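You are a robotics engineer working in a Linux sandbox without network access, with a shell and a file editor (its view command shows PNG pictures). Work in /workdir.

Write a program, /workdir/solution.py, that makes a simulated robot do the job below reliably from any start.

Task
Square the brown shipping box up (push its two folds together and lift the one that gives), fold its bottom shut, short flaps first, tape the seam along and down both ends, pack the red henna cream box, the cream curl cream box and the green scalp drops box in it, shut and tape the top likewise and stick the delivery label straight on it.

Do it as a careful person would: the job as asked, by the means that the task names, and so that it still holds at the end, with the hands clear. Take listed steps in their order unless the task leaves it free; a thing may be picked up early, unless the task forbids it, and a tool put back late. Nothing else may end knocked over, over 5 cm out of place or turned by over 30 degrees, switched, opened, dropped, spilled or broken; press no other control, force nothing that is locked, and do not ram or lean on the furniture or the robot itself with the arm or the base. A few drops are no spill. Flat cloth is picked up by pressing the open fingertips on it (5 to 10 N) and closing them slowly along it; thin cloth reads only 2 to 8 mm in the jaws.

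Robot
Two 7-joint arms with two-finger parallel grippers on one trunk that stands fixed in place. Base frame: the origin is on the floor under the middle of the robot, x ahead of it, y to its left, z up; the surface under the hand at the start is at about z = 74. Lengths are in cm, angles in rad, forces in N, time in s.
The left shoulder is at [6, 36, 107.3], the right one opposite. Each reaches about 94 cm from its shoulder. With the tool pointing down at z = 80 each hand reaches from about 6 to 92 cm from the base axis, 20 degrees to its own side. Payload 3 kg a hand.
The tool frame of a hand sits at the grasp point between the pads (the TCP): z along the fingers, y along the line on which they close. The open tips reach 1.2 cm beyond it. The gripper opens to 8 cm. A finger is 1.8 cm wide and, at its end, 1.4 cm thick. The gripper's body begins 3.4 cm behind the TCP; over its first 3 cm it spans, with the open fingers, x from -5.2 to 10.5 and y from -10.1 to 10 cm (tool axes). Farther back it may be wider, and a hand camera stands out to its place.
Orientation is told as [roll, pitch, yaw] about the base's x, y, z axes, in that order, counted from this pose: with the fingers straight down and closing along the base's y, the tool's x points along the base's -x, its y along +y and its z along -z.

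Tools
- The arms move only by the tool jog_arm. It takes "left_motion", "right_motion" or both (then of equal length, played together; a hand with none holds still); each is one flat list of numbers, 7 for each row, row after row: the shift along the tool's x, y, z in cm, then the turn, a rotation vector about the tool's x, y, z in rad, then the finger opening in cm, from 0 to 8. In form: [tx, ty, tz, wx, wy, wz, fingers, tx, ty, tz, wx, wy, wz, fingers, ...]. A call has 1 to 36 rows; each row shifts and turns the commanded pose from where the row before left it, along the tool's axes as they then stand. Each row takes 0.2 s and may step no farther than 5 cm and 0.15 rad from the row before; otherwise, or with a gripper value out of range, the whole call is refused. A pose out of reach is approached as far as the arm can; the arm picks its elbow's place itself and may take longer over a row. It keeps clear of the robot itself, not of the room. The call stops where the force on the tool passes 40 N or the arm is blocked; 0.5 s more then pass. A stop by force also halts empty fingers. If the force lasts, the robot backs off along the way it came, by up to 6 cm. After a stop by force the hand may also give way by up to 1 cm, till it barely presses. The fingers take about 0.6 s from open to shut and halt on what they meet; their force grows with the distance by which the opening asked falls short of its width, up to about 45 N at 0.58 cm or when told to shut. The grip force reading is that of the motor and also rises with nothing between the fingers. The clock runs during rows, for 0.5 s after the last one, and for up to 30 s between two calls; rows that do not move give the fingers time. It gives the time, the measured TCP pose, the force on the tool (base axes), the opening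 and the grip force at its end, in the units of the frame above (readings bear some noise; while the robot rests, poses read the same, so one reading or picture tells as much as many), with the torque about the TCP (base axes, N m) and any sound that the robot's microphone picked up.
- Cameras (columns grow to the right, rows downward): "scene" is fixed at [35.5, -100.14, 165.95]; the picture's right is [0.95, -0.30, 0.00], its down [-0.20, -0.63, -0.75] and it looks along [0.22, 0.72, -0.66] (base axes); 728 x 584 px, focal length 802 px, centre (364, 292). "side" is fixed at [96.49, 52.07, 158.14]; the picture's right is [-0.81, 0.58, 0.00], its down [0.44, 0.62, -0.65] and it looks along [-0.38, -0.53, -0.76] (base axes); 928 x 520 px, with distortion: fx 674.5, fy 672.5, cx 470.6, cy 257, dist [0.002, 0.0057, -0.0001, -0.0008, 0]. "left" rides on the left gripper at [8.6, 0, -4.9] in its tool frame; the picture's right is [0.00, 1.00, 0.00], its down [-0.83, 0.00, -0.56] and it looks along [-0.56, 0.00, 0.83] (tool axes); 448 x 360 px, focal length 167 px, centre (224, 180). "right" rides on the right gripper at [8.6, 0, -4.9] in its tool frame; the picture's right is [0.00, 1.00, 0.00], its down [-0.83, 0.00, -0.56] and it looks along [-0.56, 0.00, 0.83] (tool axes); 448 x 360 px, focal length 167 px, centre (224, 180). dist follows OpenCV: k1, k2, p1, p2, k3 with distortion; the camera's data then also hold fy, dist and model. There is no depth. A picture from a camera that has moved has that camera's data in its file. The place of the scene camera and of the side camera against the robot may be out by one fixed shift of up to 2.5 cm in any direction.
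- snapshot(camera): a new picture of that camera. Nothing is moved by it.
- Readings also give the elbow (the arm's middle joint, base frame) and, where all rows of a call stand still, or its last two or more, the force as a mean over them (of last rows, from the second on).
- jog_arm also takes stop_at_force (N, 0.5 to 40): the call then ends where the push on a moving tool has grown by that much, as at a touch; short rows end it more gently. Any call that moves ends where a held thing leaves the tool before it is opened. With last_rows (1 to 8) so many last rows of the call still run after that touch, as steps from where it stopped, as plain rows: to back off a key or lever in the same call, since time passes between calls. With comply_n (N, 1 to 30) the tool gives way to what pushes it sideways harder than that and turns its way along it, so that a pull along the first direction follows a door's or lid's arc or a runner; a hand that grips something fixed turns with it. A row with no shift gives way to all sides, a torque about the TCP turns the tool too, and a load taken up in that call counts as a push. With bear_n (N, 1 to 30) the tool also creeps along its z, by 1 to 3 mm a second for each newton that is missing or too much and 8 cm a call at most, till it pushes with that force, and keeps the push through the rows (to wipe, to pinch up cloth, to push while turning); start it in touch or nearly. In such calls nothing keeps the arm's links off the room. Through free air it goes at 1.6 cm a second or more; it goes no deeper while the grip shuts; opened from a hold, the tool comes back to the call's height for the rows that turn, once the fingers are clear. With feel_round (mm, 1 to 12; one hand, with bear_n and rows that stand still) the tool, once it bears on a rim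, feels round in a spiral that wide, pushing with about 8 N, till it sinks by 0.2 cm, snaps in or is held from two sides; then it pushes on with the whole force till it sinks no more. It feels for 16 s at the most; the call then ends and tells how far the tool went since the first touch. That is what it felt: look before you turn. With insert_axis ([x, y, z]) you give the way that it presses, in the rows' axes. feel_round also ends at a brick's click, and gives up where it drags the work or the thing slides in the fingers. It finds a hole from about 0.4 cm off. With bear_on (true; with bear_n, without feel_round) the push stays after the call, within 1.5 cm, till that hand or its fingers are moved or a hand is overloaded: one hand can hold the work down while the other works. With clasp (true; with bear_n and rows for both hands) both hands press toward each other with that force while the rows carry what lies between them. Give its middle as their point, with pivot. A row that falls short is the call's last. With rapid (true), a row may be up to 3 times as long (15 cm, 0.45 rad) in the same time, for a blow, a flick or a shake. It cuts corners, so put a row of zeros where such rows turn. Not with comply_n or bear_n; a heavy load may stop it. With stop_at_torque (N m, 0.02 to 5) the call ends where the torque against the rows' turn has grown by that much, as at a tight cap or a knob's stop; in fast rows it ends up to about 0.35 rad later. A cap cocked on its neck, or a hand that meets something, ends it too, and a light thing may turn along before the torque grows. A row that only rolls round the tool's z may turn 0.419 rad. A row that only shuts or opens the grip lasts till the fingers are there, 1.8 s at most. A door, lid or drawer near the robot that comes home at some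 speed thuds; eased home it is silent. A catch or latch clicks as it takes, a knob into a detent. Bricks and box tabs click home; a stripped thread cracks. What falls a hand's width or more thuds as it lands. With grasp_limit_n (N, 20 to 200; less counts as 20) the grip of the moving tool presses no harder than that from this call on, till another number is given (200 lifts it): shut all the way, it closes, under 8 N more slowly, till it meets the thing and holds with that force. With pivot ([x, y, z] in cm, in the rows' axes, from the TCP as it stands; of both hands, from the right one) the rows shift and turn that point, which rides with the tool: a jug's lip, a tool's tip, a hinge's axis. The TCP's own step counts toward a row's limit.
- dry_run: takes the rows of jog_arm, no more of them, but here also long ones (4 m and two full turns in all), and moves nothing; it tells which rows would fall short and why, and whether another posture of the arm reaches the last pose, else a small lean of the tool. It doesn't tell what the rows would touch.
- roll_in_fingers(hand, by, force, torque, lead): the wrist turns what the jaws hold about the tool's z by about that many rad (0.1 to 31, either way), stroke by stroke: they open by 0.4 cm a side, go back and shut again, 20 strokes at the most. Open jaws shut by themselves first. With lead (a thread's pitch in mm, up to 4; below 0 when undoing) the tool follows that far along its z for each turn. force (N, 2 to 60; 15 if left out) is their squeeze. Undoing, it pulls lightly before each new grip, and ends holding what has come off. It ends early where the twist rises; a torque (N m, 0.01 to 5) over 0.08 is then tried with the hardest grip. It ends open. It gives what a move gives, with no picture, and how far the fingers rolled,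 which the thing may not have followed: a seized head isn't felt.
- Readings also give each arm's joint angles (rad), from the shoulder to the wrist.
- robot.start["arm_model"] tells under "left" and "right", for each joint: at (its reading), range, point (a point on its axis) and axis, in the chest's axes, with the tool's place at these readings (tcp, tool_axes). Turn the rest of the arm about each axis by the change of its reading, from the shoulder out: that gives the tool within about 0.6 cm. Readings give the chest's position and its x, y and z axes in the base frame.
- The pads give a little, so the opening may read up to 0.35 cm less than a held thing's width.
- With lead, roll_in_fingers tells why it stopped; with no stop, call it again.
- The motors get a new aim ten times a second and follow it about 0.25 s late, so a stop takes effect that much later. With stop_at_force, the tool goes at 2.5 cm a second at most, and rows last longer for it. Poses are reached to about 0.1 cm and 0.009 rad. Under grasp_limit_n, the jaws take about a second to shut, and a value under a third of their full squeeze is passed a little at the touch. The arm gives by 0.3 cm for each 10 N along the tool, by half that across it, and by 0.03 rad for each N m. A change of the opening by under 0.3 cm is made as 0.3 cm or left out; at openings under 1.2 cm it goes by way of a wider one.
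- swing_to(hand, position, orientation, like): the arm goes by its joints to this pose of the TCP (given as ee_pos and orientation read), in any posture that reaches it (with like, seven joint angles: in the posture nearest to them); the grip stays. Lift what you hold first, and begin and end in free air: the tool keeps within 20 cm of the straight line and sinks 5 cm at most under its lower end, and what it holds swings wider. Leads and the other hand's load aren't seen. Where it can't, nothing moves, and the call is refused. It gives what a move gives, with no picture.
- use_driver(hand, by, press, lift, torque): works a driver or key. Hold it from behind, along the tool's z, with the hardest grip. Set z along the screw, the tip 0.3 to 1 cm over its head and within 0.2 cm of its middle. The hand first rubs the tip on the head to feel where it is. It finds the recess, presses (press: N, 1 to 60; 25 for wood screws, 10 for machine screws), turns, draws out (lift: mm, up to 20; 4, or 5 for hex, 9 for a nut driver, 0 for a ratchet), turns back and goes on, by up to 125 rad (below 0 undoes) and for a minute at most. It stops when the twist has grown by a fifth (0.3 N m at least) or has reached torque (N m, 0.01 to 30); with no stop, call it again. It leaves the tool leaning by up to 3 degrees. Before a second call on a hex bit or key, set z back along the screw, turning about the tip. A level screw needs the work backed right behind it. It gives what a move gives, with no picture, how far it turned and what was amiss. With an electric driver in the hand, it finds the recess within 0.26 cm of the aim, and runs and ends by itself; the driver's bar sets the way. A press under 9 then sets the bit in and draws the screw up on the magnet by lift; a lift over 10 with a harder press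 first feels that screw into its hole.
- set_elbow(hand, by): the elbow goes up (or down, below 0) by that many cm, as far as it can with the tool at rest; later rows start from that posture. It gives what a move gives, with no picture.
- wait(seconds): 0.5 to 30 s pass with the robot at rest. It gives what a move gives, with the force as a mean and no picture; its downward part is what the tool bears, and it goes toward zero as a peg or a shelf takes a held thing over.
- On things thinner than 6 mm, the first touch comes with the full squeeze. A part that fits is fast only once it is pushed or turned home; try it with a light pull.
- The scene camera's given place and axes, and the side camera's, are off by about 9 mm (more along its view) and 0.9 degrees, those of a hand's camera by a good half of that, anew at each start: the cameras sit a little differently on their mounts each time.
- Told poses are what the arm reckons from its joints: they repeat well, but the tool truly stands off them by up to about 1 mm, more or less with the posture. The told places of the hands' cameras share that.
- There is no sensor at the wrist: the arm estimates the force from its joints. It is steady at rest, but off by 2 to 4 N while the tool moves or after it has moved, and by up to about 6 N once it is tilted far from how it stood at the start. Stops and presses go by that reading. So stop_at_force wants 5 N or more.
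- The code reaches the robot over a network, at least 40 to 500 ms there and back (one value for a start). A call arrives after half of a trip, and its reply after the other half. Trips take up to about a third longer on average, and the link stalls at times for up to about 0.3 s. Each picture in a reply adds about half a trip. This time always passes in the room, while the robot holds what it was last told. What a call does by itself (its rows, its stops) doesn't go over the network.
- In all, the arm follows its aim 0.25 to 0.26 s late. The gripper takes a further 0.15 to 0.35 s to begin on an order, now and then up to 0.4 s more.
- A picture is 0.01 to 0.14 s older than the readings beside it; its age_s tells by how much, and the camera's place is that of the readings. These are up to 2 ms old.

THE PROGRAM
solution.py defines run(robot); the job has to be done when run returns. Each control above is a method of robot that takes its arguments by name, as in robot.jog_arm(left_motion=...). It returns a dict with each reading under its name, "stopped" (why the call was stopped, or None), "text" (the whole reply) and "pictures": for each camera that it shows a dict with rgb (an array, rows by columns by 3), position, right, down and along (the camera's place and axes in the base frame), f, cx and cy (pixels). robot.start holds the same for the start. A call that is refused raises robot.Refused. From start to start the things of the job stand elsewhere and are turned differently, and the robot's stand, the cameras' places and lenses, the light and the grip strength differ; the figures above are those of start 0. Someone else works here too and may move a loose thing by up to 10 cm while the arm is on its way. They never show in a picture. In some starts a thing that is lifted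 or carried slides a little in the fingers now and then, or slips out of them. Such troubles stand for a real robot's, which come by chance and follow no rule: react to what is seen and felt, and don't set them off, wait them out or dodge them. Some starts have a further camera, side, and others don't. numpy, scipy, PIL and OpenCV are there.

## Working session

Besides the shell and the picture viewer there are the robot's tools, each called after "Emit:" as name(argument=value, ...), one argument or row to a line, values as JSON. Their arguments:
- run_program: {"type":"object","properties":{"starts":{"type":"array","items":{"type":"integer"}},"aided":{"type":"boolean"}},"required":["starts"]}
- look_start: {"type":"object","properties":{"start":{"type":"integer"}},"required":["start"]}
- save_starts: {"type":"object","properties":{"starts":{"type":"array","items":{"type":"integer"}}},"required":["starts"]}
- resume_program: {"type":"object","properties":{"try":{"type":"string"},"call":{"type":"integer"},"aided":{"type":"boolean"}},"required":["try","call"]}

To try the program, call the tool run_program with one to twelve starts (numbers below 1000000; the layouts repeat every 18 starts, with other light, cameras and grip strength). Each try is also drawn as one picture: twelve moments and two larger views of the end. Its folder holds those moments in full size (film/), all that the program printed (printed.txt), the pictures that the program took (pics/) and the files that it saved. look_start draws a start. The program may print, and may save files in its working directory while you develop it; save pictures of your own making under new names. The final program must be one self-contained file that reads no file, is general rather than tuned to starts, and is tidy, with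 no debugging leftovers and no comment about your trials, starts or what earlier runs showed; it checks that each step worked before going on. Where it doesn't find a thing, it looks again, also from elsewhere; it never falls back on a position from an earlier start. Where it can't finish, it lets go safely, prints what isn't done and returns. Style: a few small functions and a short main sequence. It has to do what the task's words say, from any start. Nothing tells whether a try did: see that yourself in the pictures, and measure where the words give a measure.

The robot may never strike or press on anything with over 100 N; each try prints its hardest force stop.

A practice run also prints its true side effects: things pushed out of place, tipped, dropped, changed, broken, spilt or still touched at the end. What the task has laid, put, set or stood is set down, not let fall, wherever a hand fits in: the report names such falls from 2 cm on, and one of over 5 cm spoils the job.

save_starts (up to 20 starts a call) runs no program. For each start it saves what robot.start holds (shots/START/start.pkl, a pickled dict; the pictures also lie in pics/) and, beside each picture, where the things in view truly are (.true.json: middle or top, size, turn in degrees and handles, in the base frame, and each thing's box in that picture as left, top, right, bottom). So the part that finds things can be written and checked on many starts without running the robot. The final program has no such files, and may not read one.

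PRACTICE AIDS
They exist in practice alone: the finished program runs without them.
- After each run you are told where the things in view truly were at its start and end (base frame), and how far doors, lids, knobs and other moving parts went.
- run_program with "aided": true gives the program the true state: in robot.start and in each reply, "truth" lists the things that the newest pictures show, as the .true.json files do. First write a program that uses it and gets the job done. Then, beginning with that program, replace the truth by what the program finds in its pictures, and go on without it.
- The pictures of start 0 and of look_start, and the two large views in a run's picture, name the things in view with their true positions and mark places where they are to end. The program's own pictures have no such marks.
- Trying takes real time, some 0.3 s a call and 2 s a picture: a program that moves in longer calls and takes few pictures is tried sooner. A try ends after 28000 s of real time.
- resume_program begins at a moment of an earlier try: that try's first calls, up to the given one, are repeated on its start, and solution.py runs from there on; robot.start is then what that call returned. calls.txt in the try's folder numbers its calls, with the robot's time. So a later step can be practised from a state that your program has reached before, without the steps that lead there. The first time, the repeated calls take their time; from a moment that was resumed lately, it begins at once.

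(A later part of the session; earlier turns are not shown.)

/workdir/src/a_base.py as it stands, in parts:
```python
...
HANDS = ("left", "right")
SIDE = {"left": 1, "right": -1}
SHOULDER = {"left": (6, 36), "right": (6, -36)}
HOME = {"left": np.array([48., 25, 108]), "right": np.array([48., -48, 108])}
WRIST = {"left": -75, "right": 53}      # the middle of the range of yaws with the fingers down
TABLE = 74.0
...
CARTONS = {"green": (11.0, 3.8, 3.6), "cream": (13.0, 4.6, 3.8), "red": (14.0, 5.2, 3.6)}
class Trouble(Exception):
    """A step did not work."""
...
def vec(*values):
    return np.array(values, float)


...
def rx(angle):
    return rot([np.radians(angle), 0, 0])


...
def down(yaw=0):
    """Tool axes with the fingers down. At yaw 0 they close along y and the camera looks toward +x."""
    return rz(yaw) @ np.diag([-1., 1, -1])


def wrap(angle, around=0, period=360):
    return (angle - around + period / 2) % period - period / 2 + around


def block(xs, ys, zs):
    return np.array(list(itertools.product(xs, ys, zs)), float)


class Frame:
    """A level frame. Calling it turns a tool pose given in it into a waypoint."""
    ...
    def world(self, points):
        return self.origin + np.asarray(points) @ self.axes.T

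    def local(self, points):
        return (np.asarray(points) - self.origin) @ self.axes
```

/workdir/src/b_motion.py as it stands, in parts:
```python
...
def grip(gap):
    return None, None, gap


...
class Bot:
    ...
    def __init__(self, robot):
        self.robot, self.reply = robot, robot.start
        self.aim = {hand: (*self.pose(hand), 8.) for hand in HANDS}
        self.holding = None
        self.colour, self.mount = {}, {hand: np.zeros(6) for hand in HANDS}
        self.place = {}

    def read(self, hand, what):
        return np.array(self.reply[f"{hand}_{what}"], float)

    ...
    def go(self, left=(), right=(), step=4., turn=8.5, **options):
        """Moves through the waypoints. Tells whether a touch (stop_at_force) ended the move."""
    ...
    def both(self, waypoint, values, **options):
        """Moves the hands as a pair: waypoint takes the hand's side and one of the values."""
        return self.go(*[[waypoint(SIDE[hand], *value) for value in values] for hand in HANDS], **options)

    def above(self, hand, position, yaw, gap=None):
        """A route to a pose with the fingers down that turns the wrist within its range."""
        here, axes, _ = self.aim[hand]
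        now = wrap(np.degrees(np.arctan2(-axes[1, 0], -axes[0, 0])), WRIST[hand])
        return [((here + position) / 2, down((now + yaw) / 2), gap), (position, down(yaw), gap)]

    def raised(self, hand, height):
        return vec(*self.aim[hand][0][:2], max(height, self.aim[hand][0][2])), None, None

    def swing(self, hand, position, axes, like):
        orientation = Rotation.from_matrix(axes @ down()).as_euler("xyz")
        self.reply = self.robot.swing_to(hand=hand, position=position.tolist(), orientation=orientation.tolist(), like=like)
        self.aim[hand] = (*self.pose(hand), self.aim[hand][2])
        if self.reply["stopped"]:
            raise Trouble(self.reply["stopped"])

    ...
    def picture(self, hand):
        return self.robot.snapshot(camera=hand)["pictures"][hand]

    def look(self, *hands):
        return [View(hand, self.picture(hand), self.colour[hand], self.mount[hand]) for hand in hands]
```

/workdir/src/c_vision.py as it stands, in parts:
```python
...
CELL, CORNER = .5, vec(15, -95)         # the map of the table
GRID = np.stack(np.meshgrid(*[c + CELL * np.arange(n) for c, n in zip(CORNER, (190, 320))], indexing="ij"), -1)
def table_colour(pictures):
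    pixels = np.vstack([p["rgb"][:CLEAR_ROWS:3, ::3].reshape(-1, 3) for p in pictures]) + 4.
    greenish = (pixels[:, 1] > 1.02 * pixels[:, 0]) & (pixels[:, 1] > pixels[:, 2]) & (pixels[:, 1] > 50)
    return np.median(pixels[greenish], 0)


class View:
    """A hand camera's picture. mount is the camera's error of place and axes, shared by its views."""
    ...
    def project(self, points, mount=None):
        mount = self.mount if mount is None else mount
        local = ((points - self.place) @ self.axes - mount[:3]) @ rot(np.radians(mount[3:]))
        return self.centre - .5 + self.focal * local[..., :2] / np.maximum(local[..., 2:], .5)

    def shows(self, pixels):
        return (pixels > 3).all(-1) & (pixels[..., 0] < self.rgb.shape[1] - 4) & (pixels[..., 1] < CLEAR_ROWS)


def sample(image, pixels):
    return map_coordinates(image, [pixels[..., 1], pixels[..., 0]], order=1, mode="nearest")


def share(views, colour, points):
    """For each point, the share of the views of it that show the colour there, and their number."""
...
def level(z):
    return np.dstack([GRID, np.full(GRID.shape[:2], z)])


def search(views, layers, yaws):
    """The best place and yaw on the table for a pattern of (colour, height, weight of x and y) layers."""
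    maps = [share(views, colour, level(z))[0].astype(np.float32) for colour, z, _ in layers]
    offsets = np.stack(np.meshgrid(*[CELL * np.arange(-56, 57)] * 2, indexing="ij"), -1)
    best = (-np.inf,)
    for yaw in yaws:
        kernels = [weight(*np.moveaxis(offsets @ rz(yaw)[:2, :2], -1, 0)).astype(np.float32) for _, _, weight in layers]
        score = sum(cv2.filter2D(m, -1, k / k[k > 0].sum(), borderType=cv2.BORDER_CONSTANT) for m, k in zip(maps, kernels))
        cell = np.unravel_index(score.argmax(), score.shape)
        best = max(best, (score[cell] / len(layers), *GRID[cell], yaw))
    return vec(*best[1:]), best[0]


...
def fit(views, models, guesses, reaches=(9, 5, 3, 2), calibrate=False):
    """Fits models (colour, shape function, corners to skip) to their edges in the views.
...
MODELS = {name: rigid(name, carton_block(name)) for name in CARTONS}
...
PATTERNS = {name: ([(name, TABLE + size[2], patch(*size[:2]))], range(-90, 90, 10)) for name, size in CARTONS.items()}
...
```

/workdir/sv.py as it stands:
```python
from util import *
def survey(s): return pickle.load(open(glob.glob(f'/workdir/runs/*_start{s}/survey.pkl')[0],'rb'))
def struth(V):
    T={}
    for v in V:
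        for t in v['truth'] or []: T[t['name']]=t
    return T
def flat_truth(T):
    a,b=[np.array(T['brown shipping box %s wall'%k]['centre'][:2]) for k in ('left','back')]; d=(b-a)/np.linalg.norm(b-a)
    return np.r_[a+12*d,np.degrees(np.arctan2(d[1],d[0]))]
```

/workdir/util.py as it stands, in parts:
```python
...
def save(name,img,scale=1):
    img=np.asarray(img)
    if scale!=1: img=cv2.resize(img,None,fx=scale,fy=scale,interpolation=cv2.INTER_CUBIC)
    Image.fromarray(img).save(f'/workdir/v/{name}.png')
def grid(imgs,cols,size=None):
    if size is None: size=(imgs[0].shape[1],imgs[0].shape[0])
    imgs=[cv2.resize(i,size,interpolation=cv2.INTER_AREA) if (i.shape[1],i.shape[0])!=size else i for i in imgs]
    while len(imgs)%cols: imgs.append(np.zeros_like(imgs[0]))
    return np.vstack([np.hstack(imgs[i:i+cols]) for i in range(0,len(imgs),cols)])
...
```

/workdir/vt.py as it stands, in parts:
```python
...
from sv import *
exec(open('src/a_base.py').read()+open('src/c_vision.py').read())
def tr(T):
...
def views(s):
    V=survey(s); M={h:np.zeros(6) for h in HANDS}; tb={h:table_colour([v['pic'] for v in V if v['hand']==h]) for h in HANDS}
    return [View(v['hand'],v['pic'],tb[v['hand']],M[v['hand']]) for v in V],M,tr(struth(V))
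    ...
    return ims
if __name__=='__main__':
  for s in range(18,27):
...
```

View /workdir/v/a.png

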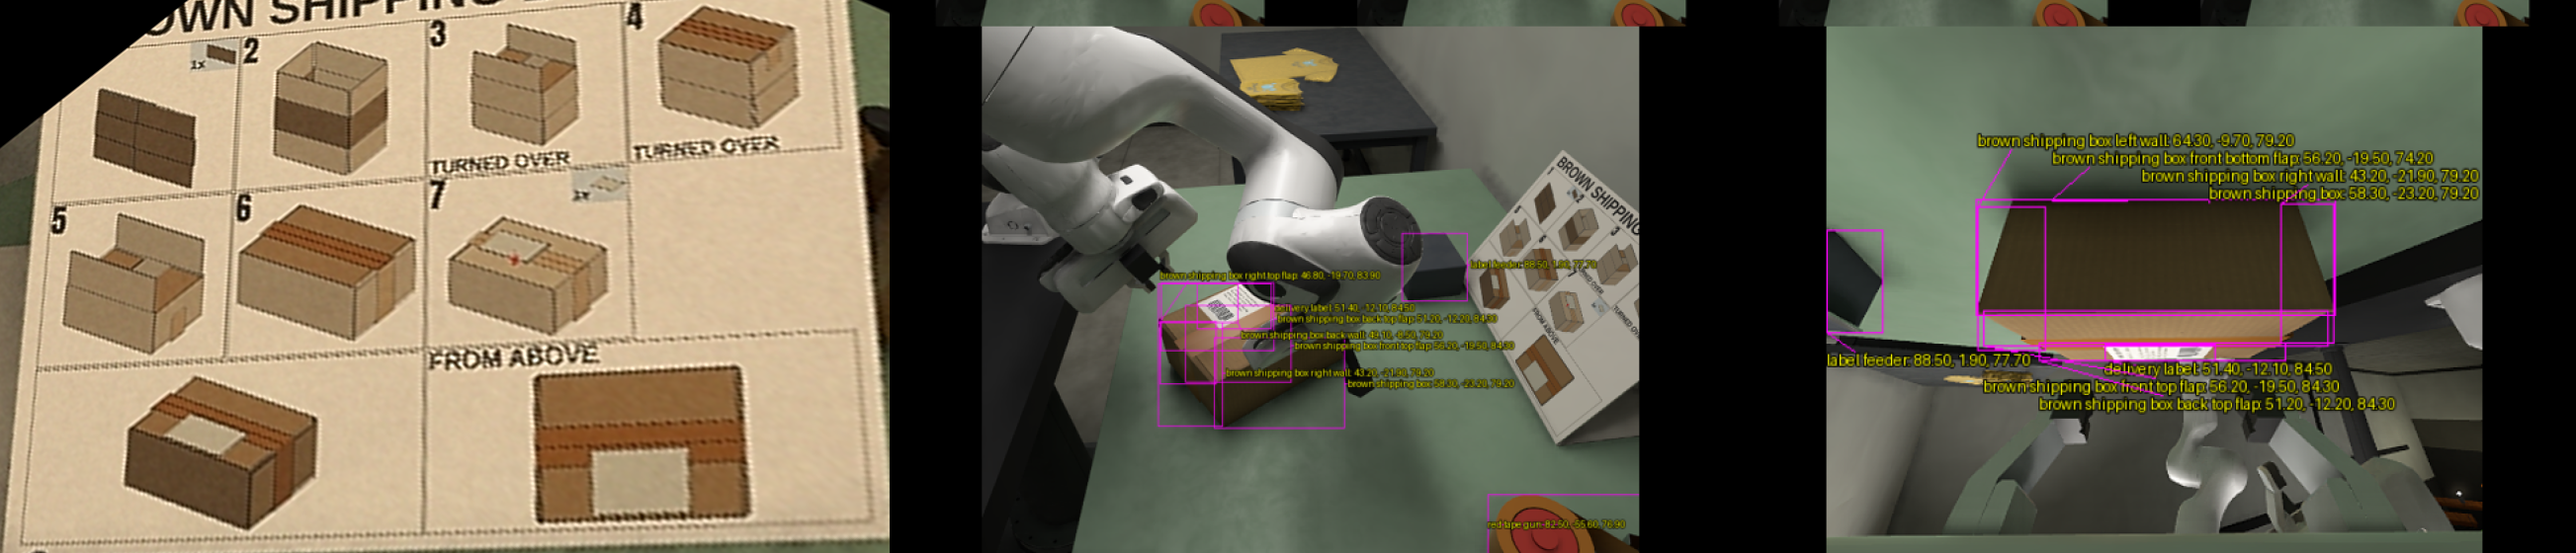

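```bash
cd /workdir && cat > src/d_plan.py <<'E'


# ---------------------------------------------------------------- planning where things go

# Footprints are lists of rectangles (x from, x to, y from, y to), each in the frame of its thing.
FLAT = [(-20.5, 20.5, -13.6, 13.6)]
GUN = [(-10, 3, -1.2, 1.2), (3, 14.5, -4.7, 8), (14.5, 21, -4.7, 1)]
FEEDER = [(-3.4, 8.6, -5.9, 5.9), (-5.7, -3.4, -3.8, 3.8)]
LABEL_HAND = [(-23, -5.7, -5, 5)]
GRIP_OFFSET = 2.65                      # a carton is held this far off its middle, so that the hand fits in the box
CARTON_HAND = [(-.8, 7.8, -10.2, 10.2), (-7.9, -.8, -3, 3)]
SQUARING_HANDS = [(-29.2, 26.3, -10.2, 10.2), (-36.5, 33.5, -2.5, 2.5)]
SQUARING_FINGERS = [(-27.5, 24, -4.5, 4.5)]
BOX = [(-12.4, 12.4, -8.9, 8.9)]
FLIPPING = [(-14.5, 14.5, -22, 22), (-18, 18, -9, 9)]
TAPING = [(-20, 20.5, -4, 4), (-11, 11, -17, 17), (-13, 13, -9, 9)]
FOLD_YAW, TAPE_YAW = -25, 30


def carton_print(name, fingers=False):
    length, width, _ = CARTONS[name]
    return [(GRIP_OFFSET - 1, GRIP_OFFSET + 1, -width / 2 - 2.3, width / 2 + 2.3) if fingers
            else (-length / 2, length / 2, -width / 2, width / 2)]


def covered(pose, footprint):
    """The cells of the map under a footprint."""
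    x, y, _ = np.moveaxis(Frame(*pose).local(level(0)), -1, 0)
    return np.any([(a < x) & (x < b) & (c < y) & (y < d) for a, b, c, d in footprint], 0)


def clearance(taken):
    """A map of the distance from the cells that are taken, negative within them."""
    return CELL * (distance_transform_edt(~taken) - distance_transform_edt(taken))


def crowding(room, poses, footprint, margin):
    """How far a footprint at each of the poses comes within the margin of what a clearance map shows."""
    points = np.concatenate([(np.linspace(a, b, int((b - a) / 2.5) + 2)[:, None]
                              + 1j * np.linspace(c, d, int((d - c) / 2.5) + 2)).ravel() for a, b, c, d in footprint])
    at = (poses[..., :2] - CORNER) @ [[1], [1j]] + np.exp(1j * np.radians(poses[..., 2:])) * points
    return np.maximum(margin - map_coordinates(room, [at.real / CELL, at.imag / CELL], order=1, mode="nearest").min(-1), 0)


def turned(poses, yaw):
    return poses * (1, 1, 0) + (0, 0, yaw)


def overreach(hand, poses, least, most):
    distance = norm(poses[..., :2] - SHOULDER[hand], axis=-1)
    return np.maximum(np.maximum(least - distance, distance - most), 0)


def map_room(bot, views):
    """Maps how far each place is from an obstacle (room), and from that or the table's edge (table)."""
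    part, count = share(views, "table", level(TABLE))
    loose = np.any([covered(bot.place["flat"], FLAT)] + [covered(bot.place[n], carton_print(n)) for n in CARTONS], 0)
    free = (part * count > np.minimum(count / 2, 1.5)) | (clearance(loose) < 1.5)
    free = cv2.morphologyEx(free.astype(np.uint8), cv2.MORPH_CLOSE, np.ones((11, 11))) > 0
    fixed = covered(bot.place["gun"], GUN) | covered(bot.place["label"], FEEDER)
    bot.table, bot.room = clearance(fixed | ~free), clearance(fixed | ~free & (GRID[..., 0] > 62))


def choose_work_place(bot):
    """Where the box is to stand, and at which yaw it is to be turned over."""
    poses = block(range(47, 58), range(-23, -7), (-17, -6, 5))
    taping, label_room = turned(poses, TAPE_YAW), clearance(covered(bot.place["label"], LABEL_HAND))
    cost = (crowding(bot.room, poses, FLIPPING, 2) + crowding(bot.room, taping, TAPING, 2) + crowding(label_room, taping, BOX, 2)
            + crowding(bot.table, poses, [(-14, 14, -9, 9)], 1) + overreach("left", poses, 0, 71.5) / 2)
    return poses[(10 * cost + norm((poses - (54, -14, -17)) * (1, .7, .2), axis=1)).argmin()]


def choose_flat_path(bot):
    """The poses through which the flat box is slid to where both hands have room to square it up."""
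    start = bot.place["flat"]
    goals = block(range(49, 64), range(-30, -6), range(-105, -79, 5))
    cost = crowding(bot.table, goals, FLAT, 1) + crowding(bot.room, goals, SQUARING_HANDS, 1.5)
    goal = goals[(10 * cost + norm((goals - (58, -23, -95)) * (1, .5, .15), axis=1)).argmin()]
    stops = block(range(42, 70, 2), range(-40, -7, 2), np.linspace(start[2], goal[2], 5))
    paths = np.concatenate([np.linspace(start, stops, 8, axis=1), np.linspace(stops, goal, 8, axis=1)[:, 1:]], 1)
    cost = crowding(bot.room, paths, FLAT, 2.5) ** 2 + crowding(bot.table, paths, FLAT, -7) ** 2
    length = norm(np.diff(paths, axis=1) * (1, 1, .3), axis=2).sum(1)
    return paths[(10 * cost.sum(1) + length).argmin()]


def work_zone(bot, path):
    """The cells that have to be free of cartons."""
    prints = [(pose, FLAT) for pose in path] + [(path[-1], SQUARING_FINGERS), (bot.work, FLIPPING),
                                                (turned(bot.work, TAPE_YAW), TAPING)]
    return np.any([covered(*item) for item in prints], 0)


def neighbours(bot, name):
    """A clearance map of the other things that lie loose on the table."""
    prints = {"flat": FLAT, "box": BOX, **{other: carton_print(other) for other in CARTONS if other != name}}
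    return clearance(np.any([covered(bot.place[other][:3], prints[other]) for other in prints if other in bot.place], 0))


def grasp_cost(bot, name, poses):
    """How badly the left hand fits round a carton at poses whose yaw is the hand's."""
    return (crowding(bot.room, poses, CARTON_HAND, .8) + crowding(neighbours(bot, name), poses, carton_print(name, True), .2)
            + np.maximum(abs(poses[:, 2] - WRIST["left"]) - 125, 0) / 5 + overreach("left", poses, 37, 78))


def choose_grasp(bot, name):
    """The carton's pose with the yaw that the hand is to take, and whether the hand fits there."""
    poses = np.array([turned(bot.place[name], wrap(bot.place[name][2] + half, WRIST["left"])) for half in (0, 180)])
    cost = grasp_cost(bot, name, poses)
    best = (cost + abs(poses[:, 2] - WRIST["left"]) / 1000).argmin()
    return poses[best], cost[best] < .3


def choose_nudge(bot, name):
    """A short slide that takes a carton to where the hand fits round it."""
    start, footprint = choose_grasp(bot, name)[0], carton_print(name)
    goals = start + block(range(-12, 13), range(-12, 13), (0,))
    paths = np.linspace(start, goals, 8, axis=1)
    cost = crowding(np.minimum(bot.table, neighbours(bot, name)), paths, footprint, 1).sum(1) + grasp_cost(bot, name, goals)
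    return goals[(10 * cost + norm(goals - start, axis=1) + crowding(bot.room, goals, CARTON_HAND, 2.5) * 2).argmin()]


def choose_parking(bot, name, zone):
    """A place for a carton outside the work zone."""
    poses, footprint = block(np.arange(34, 76, 1.5), np.arange(4, 48, 1.5), range(-150, 1, 30)), carton_print(name)
    cost = (crowding(bot.table, poses, footprint, 3) + crowding(clearance(zone), poses, footprint, 2.5)
            + crowding(neighbours(bot, name), poses, footprint, 4) + grasp_cost(bot, name, poses))
    return poses[(20 * cost + norm((poses - (52, 18, -90)) * (1, 1, .05), axis=1)).argmin()]
E
cat > src/e_steps.py <<'E'


# ---------------------------------------------------------------- finding things

SURVEY = [((48, 25, 108, 0), (48, -48, 108, 0)), ((54, 12, 101, 80), (60, -30, 101, -80)), ((54, 0, 104, 0), (58, -40, 104, 0)),
          ((60, 12, 100, -90), (60, -42, 100, 90)), ((56, 8, 98, -170), (58, -33, 98, 170))]


def tour(bot, lift):
    """Pictures of the table from a round of poses, as (hand, picture)."""
    pictures = []
    for poses in SURVEY:
        bot.go(*[bot.above(hand, vec(x, y, z + lift), yaw, 8) for hand, (x, y, z, yaw) in zip(HANDS, poses)], step=4.5)
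        pictures += [(hand, bot.picture(hand)) for hand in HANDS]
    return pictures


def guess(views, name, near=None):
    """A rough pose of a thing. Trouble if nothing looks like it."""
    pose, score = search(views, *PATTERNS[name], near)
    if score < .25:
        raise Trouble(f"the {name} was not found")
    return orient_flat(views, pose) if name == "flat" else pose


def survey(bot):
    """Finds everything on the table, calibrates the hand cameras on it and chooses where to work."""
    pictures = tour(bot, 4 * bot.attempt)
    bot.colour = {hand: table_colour([picture for side, picture in pictures if side == hand]) for hand in HANDS}
    views = [View(hand, picture, bot.colour[hand], bot.mount[hand]) for hand, picture in pictures]
    poses, qualities = fit(views, [MODELS[name] for name in PATTERNS], [guess(views, name) for name in PATTERNS], calibrate=True)
    if qualities.min() < .4:
        raise Trouble("not everything on the table was recognised")
    bot.place = dict(zip(PATTERNS, poses))
    map_room(bot, views)
    bot.work = choose_work_place(bot)


def find(bot, name, views):
    """Updates the place of a thing from new views. Tells by how much it has shifted."""
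    before = bot.place[name]
    (pose,), (quality,) = fit(views, [MODELS[name]], [before])
    if quality < .55:
        (pose,), (quality,) = fit(views, [MODELS[name]], [guess(views, name, before)], (16, 9, 5, 3, 2))
    if quality < .35:
        raise Trouble(f"the {name} is not where it was")
    bot.place[name] = pose
    return norm(pose[:2] - before[:2]) + abs(wrap(pose[2] - before[2], 0, 180)) / 10


def find_again(bot, names):
    """Looks for things all over the table."""
    views = [View(hand, picture, bot.colour[hand], bot.mount[hand]) for hand, picture in tour(bot, 6)]
    for name in names:
        bot.place[name] = guess(views, name)
        find(bot, name, views)


def close_in(bot, name, stance, heights):
    """Comes down over a thing by stages and looks at each, starting anew if the thing has been moved.

    stance gives (position, yaw, gap) for each hand that is to work on the thing.
    """
    for _ in range(5):
        bot.go(**{hand: [bot.raised(hand, position[2] + heights[0])] for hand, (position, _, _) in stance().items()})
        for height in heights:
            routes = {hand: bot.above(hand, position + (0, 0, height), *rest) for hand, (position, *rest) in stance().items()}
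            bot.go(**routes)
            if find(bot, name, bot.look(*routes)) > 1.5:
                break
        else:
            return {hand: (position, down(yaw), gap) for hand, (position, yaw, gap) in stance().items()}
    raise Trouble(f"the {name} does not stay in its place")


# ---------------------------------------------------------------- making room

def slide(bot, hand, name, plan, spot, gap, force, heights):
    """Presses the fingertips on a spot of a thing and slides it through the poses that plan gives."""
    def pressing(pose, turn):
        return Frame(*pose, TABLE).world(spot) + (0, 0, 1.7), pose[2] + turn, gap

    middle = plan()[:, 2].mean()
    turn = wrap(middle + 90, WRIST[hand], 180) - middle
    bot.go(**{hand: [close_in(bot, name, lambda: {hand: pressing(bot.place[name], turn)}, heights)[hand]]}, step=2)
    path = plan()
    bot.go(**{hand: [grip(gap)] * 6}, bear_n=force)
    height = bot.aim[hand][0][2]
    route = [(vec(*position[:2], height), down(yaw), gap) for position, yaw, _ in (pressing(pose, turn) for pose in path)]
    bot.go(**{hand: route}, step=1.5, turn=5, bear_n=force)
    bot.place[name] = path[-1]
    bot.go(**{hand: [bot.raised(hand, height + heights[0])]})
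    find(bot, name, bot.look(hand))


def holding_carton(name, pose, depth):
    """Where the left hand holds a carton at a pose, with its grasp point at a depth under the top."""
    return Frame(*pose, TABLE).world((GRIP_OFFSET, 0, CARTONS[name][2] - depth)), pose[2], CARTONS[name][1] + 1.7


def pick(bot, name, depth):
    """Takes a carton with the left hand and lifts it."""
    _, width, height = CARTONS[name]
    for _ in range(3):
        if not choose_grasp(bot, name)[1]:
            slide(bot, "left", name, lambda: np.array([bot.place[name], bot.place[name] + (choose_nudge(bot, name) - bot.place[name]) * (1, 1, 0)]),
                  (0, 0, height), 4, 5, (12,))
        yaw = choose_grasp(bot, name)[0][2]
        grasp = close_in(bot, name, lambda: {"left": holding_carton(
            name, turned(bot.place[name], wrap(bot.place[name][2], yaw, 180)), depth)}, (16, 6))["left"]
        if choose_grasp(bot, name)[1]:
            break
    bot.go([(grasp[0] + (0, 0, depth + 2), *grasp[1:])], step=2.5)
    if bot.go([grasp], stop_at_force=7):
        raise Trouble(f"the fingers did not pass the {name} carton")
    bot.go([grip(0)] * 3, grasp_limit_n=20)
    if abs(bot.read("left", "finger_gap") - width) > .6:
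        raise Trouble(f"the {name} carton was not gripped")
    bot.holding = name
    bot.go([bot.raised("left", TABLE + 14)], step=2.5)


def release(bot, hand, gap):
    bot.holding = None
    bot.go(**{hand: [grip(gap)] * 3})


def park(bot, name, zone):
    """Sets a carton aside."""
    bot.go(right=bot.above("right", HOME["right"], 0))
    pick(bot, name, 1.4)
    pose = choose_parking(bot, name, zone)
    position, yaw, gap = holding_carton(name, pose, 1.4)
    bot.go(bot.above("left", position + (0, 0, 12), yaw) + [(position + (0, 0, 2.5), None, None)], step=3)
    bot.go([(position, None, None)], stop_at_force=6)
    release(bot, "left", gap)
    bot.place[name] = pose
    bot.go([bot.raised("left", TABLE + 18)])
    find(bot, name, bot.look("left"))


def make_room(bot):
    """Sets the cartons that are in the way aside and slides the flat box to where it can be squared up."""
    if bot.attempt:
        find_again(bot, ["flat", *CARTONS])
    for _ in range(8):
        path = choose_flat_path(bot)
        zone = work_zone(bot, path)
        in_way = [name for name in CARTONS if crowding(clearance(zone), bot.place[name], carton_print(name), .7)]
        if in_way:
            park(bot, max(in_way, key=lambda name: bot.place[name][1] + 99 * choose_grasp(bot, name)[1]), zone)
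        elif norm((path[-1] - path[0]) * (1, 1, .3)) > 1.8:
            bot.go(bot.above("left", HOME["left"], 0))
            slide(bot, "right", "flat", lambda: choose_flat_path(bot), (3, 0, 1.4), 8, 12, (24, 9))
        else:
            return
    raise Trouble("the flat box could not be brought into place")


# ---------------------------------------------------------------- squaring up

def square_up(bot):
    """Pushes the folds together, lifts the one that gives, and bends a short flap in to keep the box open."""
    def stance():
        flat = Frame(*bot.place["flat"], TABLE)
        return {hand: (flat.world((-22.5 * SIDE[hand], 0, 1.5)), flat.yaw + 90 - 90 * SIDE[hand], 5) for hand in HANDS}

    def pushing(side, angle, push):
        sin, cos = np.sin(np.radians(angle)), np.cos(np.radians(angle))
        if side > 0:
            return flat(-20.5 - max(.8 - push, 5.2 - (5 * cos - .3) / max(sin, .1)), 0, 1.5)
        return flat(4.35 + 17 * cos - push, 0, max(1.5, .9 + 17 * sin - max(angle - 50, 0) / 40))

    bot.go(**{hand: [waypoint] for hand, waypoint in close_in(bot, "flat", stance, (22, 8)).items()}, step=1.5)
    flat = Frame(*bot.place["flat"], TABLE)
    bot.both(pushing, [(0, 1.15)], step=.5)
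    bot.both(pushing, [(8, 1.1), (14, .7), (20, .4), (30, .2), (40, .1)] + [(angle, 0) for angle in range(50, 91, 10)], step=.8)
    if not bot.go(right=[flat(4.15, 0, 13)], stop_at_force=6):
        raise Trouble("the fold did not rise")
    bot.go([flat(-29, 0, 2), flat(-33.5, 0, 10), flat(-34, -10.1, 10, down(90), 0), flat(-33.3, -10.1, 6)],
           [(bot.aim["right"][0] - (0, 0, .25), None, None)])
    bot.go([flat(-29.8, -10.6, 6), flat(-27.8, -10.1, 6), flat(-26.1, -9.6, 6)], step=.7)
    bot.go([flat(-33, -10.1, 6)], step=1.5)
    bot.go([flat(-34, -10, 27)], [flat(5.5, 0, 15), flat(10, 0, 27)], step=2)
    bot.place["tube"] = vec(*bot.place.pop("flat"), 82)


def stand_up(bot):
    """Takes the open box by a bottom flap and stands it on its top flaps."""
    find_box(bot, "tube")
    *pose, angle = bot.place["tube"]
    tube, lean = Frame(*pose, TABLE), 8.6 * np.cos(np.radians(angle))
    middle, rise = tube.world((lean - 8.5, 0, 0))[:2], 8.6 * np.sin(np.radians(angle))

    def carrying(centre, yaw, height, pitch, back=0., gap=None):
        return Frame(*centre, yaw, TABLE + height)(*rx(-pitch) @ vec(lean, -11.55 - back, rise), rx(90 - pitch) @ down(), gap)

    bot.go([grip(6)], bot.above("right", HOME["right"], 0))
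    ready = carrying(middle, tube.yaw, rise + 12, 0, 4)[0]
    bot.swing("left", ready, tube.axes @ rx(65) @ down(), [1.1, .3, .05, 2.3, -1.8, 1.1, 1.05])
    bot.go([carrying(middle, tube.yaw, rise + .5, 0, 5), carrying(middle, tube.yaw, rise + .5, 0)], step=2.5)
    bot.go([grip(0)] * 3, grasp_limit_n=200)
    if not .1 < bot.read("left", "finger_gap") < .7:
        raise Trouble("the flap was not gripped")
    bot.holding = "box"
    bot.go([carrying(middle, tube.yaw, *step) for step in ((14.5, 12), (20, 45), (21, 90))]
           + [carrying(bot.work[:2], FOLD_YAW, height, 90) for height in (21, 17)], step=2.5, turn=7)
    bot.go([carrying(bot.work[:2], FOLD_YAW, 13.4, 90)], stop_at_force=7)
    release(bot, "left", 3)
    bot.go([bot.raised("left", TABLE + 38)])
    del bot.place["tube"]
    bot.place["box"] = vec(*bot.work[:2], FOLD_YAW, .25)
E
python3 - <<'E'
p='/workdir/src/c_vision.py'; s=open(p).read()
s=s.replace('''def search(views, layers, yaws):''','''def search(views, layers, yaws, near=None):''')
s=s.replace('''        cell = np.unravel_index''','''        if near is not None:
            score[norm(GRID - near[:2], axis=-1) > 16] = 0
        cell = np.unravel_index''')
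s+='''

def orient_flat(views, pose):
    """Turns the flat box's pose by half a turn if the dark slots between its flaps lie the other way."""
    def brightness(x):
        ratios = []
        for view in views:
            lines = block((-12, -10, -8, 8, 10, 12), x + np.arange(-2, 2.1, .25), (1,))[:, [1, 0, 2]].reshape(6, -1, 3)
            pixels = view.project(Frame(*pose, TABLE).world(lines))
            values = sample(view.rgb[..., 1], pixels)[view.shows(pixels).all(1)]
            ratios += [line.min() / np.median(line) for line in values]
        return np.median(ratios or [.8])
    return turned(pose, wrap(pose[2] + 180 * (brightness(3.5) < brightness(-3.5)), -90))
'''
open(p,'w').write(s)
p='/workdir/src/b_motion.py'; s=open(p).read()
s=s.replace('''        self.holding = None
''','''        self.holding, self.attempt = None, 0
''').replace('''        self.place = {}
''','''        self.place, self.work, self.table, self.room = {}, None, None, None
''')
open(p,'w').write(s)
E
cat > pl.py <<'E'
import sys,time
from sv import *
exec(''.join(open('src/'+f).read() for f in ('a_base.py','b_motion.py','c_vision.py','d_plan.py','e_steps.py')))
f=lambda v:','.join('%.0f'%x for x in v)
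class B: pass
def draw(im,pose,fp,col):
    for a,b,c,d in fp:
        q=Frame(*pose[:3]).world([(a,c,0),(b,c,0),(b,d,0),(a,d,0)])[:,:2]
        cv2.polylines(im,[((q-CORNER)/CELL*1.5).astype(int)[:,::-1].copy()],True,col,1)
def plan(s,pics):
    bot=B(); bot.attempt=0; bot.mount={h:np.zeros(6) for h in HANDS}
    globals()['tour']=lambda b,l:pics
    t=time.time(); survey(bot); path=choose_flat_path(bot); zone=work_zone(bot,path)
    im=np.dstack([(bot.table>0)*80+(bot.room>0)*60+zone*40]*3).astype('u1'); im=cv2.resize(im,None,fx=1.5,fy=1.5)
    for p in path[[0,7,14]]: draw(im,p,FLAT,(255,160,0))
    draw(im,path[-1],SQUARING_HANDS,(255,255,0)); draw(im,bot.work,FLIPPING,(0,0,255)); draw(im,bot.place['label'],FEEDER+LABEL_HAND,(255,255,255))
    o=''
    for n in CARTONS: draw(im,bot.place[n],carton_print(n),(255,0,0))
    for k in range(4):
        w=[n for n in CARTONS if crowding(clearance(zone), bot.place[n], carton_print(n), .7)]
        if not w: break
        n=max(w,key=lambda name: bot.place[name][1] + 99 * choose_grasp(bot, name)[1])
        if not choose_grasp(bot,n)[1]: o+=' NUDGE '+f(choose_nudge(bot,n)-bot.place[n])
        bot.place[n]=choose_parking(bot,n,zone); o+=' %s>%s'%(n,f(bot.place[n])); draw(im,bot.place[n],carton_print(n),(0,255,0))
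    for n in CARTONS:
        if not choose_grasp(bot,n)[1]: o+=' late NUDGE %s '%n+f(choose_nudge(bot,n)-bot.place[n])
    print(s,'t%.1f'%(time.time()-t),'work',f(bot.work),'path',f(path[0]),f(path[7]),f(path[-1]),'crowd %.1f'%crowding(bot.room,path,FLAT,0).max(),o)
    im=im[::-1,::-1].copy(); cv2.putText(im,str(s),(4,16),0,.6,(255,255,0),2); return im
if __name__=='__main__':
    ims=[]
    for s in map(int,sys.argv[1:]):
        ims.append(plan(s,[(v['hand'],v['pic']) for v in survey_data(s)]))
    save('a',grid(ims,3))
E
sed -i 's/^def survey(s)/def survey_data(s)/' sv.py; sed -i 's/V=survey(s)/V=survey_data(s)/' vt.py; python3 pl.py 18 19 20 21 22 23 24 25 26
```

```text
18 t3.5 work 47,-22,-17 path 50,-14,-175 54,-24,-90 57,-23,-90 crowd 0.0  red>46,25,-150
19 t3.2 work 54,-14,-17 path 69,-26,-94 60,-24,-94 58,-23,-95 crowd 0.0  red>50,25,0 cream>64,18,-90
20 t3.0 work 54,-15,-17 path 72,-25,-79 52,-8,-105 55,-13,-105 crowd 1.1  red>55,26,-60
21 t3.5 work 48,-21,-17 path 54,-16,-169 52,-22,-90 58,-23,-90 crowd 0.0  NUDGE 0,2,-180 red>54,24,-60
22 t3.2 work 49,-21,-17 path 54,-28,-83 56,-26,-91 58,-23,-100 crowd 0.0  cream>52,18,-90 NUDGE -3,1,-0 red>43,18,-90
23 t3.3 work 53,-15,-17 path 61,-26,-90 60,-24,-92 58,-23,-95 crowd 0.0  red>52,19,-90
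24 t3.5 work 52,-17,-17 path 65,-31,-195 62,-26,-145 58,-23,-95 crowd 0.0  cream>49,16,-60 NUDGE 0,0,-180 red>64,14,-120
25 t3.3 work 54,-14,-17 path 54,-19,-120 54,-18,-110 55,-17,-100 crowd 0.0  red>46,20,-90 late NUDGE green 0,3,-180
26 t3.1 work 53,-15,-17 path 56,-30,-142 56,-28,-130 58,-23,-95 crowd 0.0  cream>49,19,-90
```

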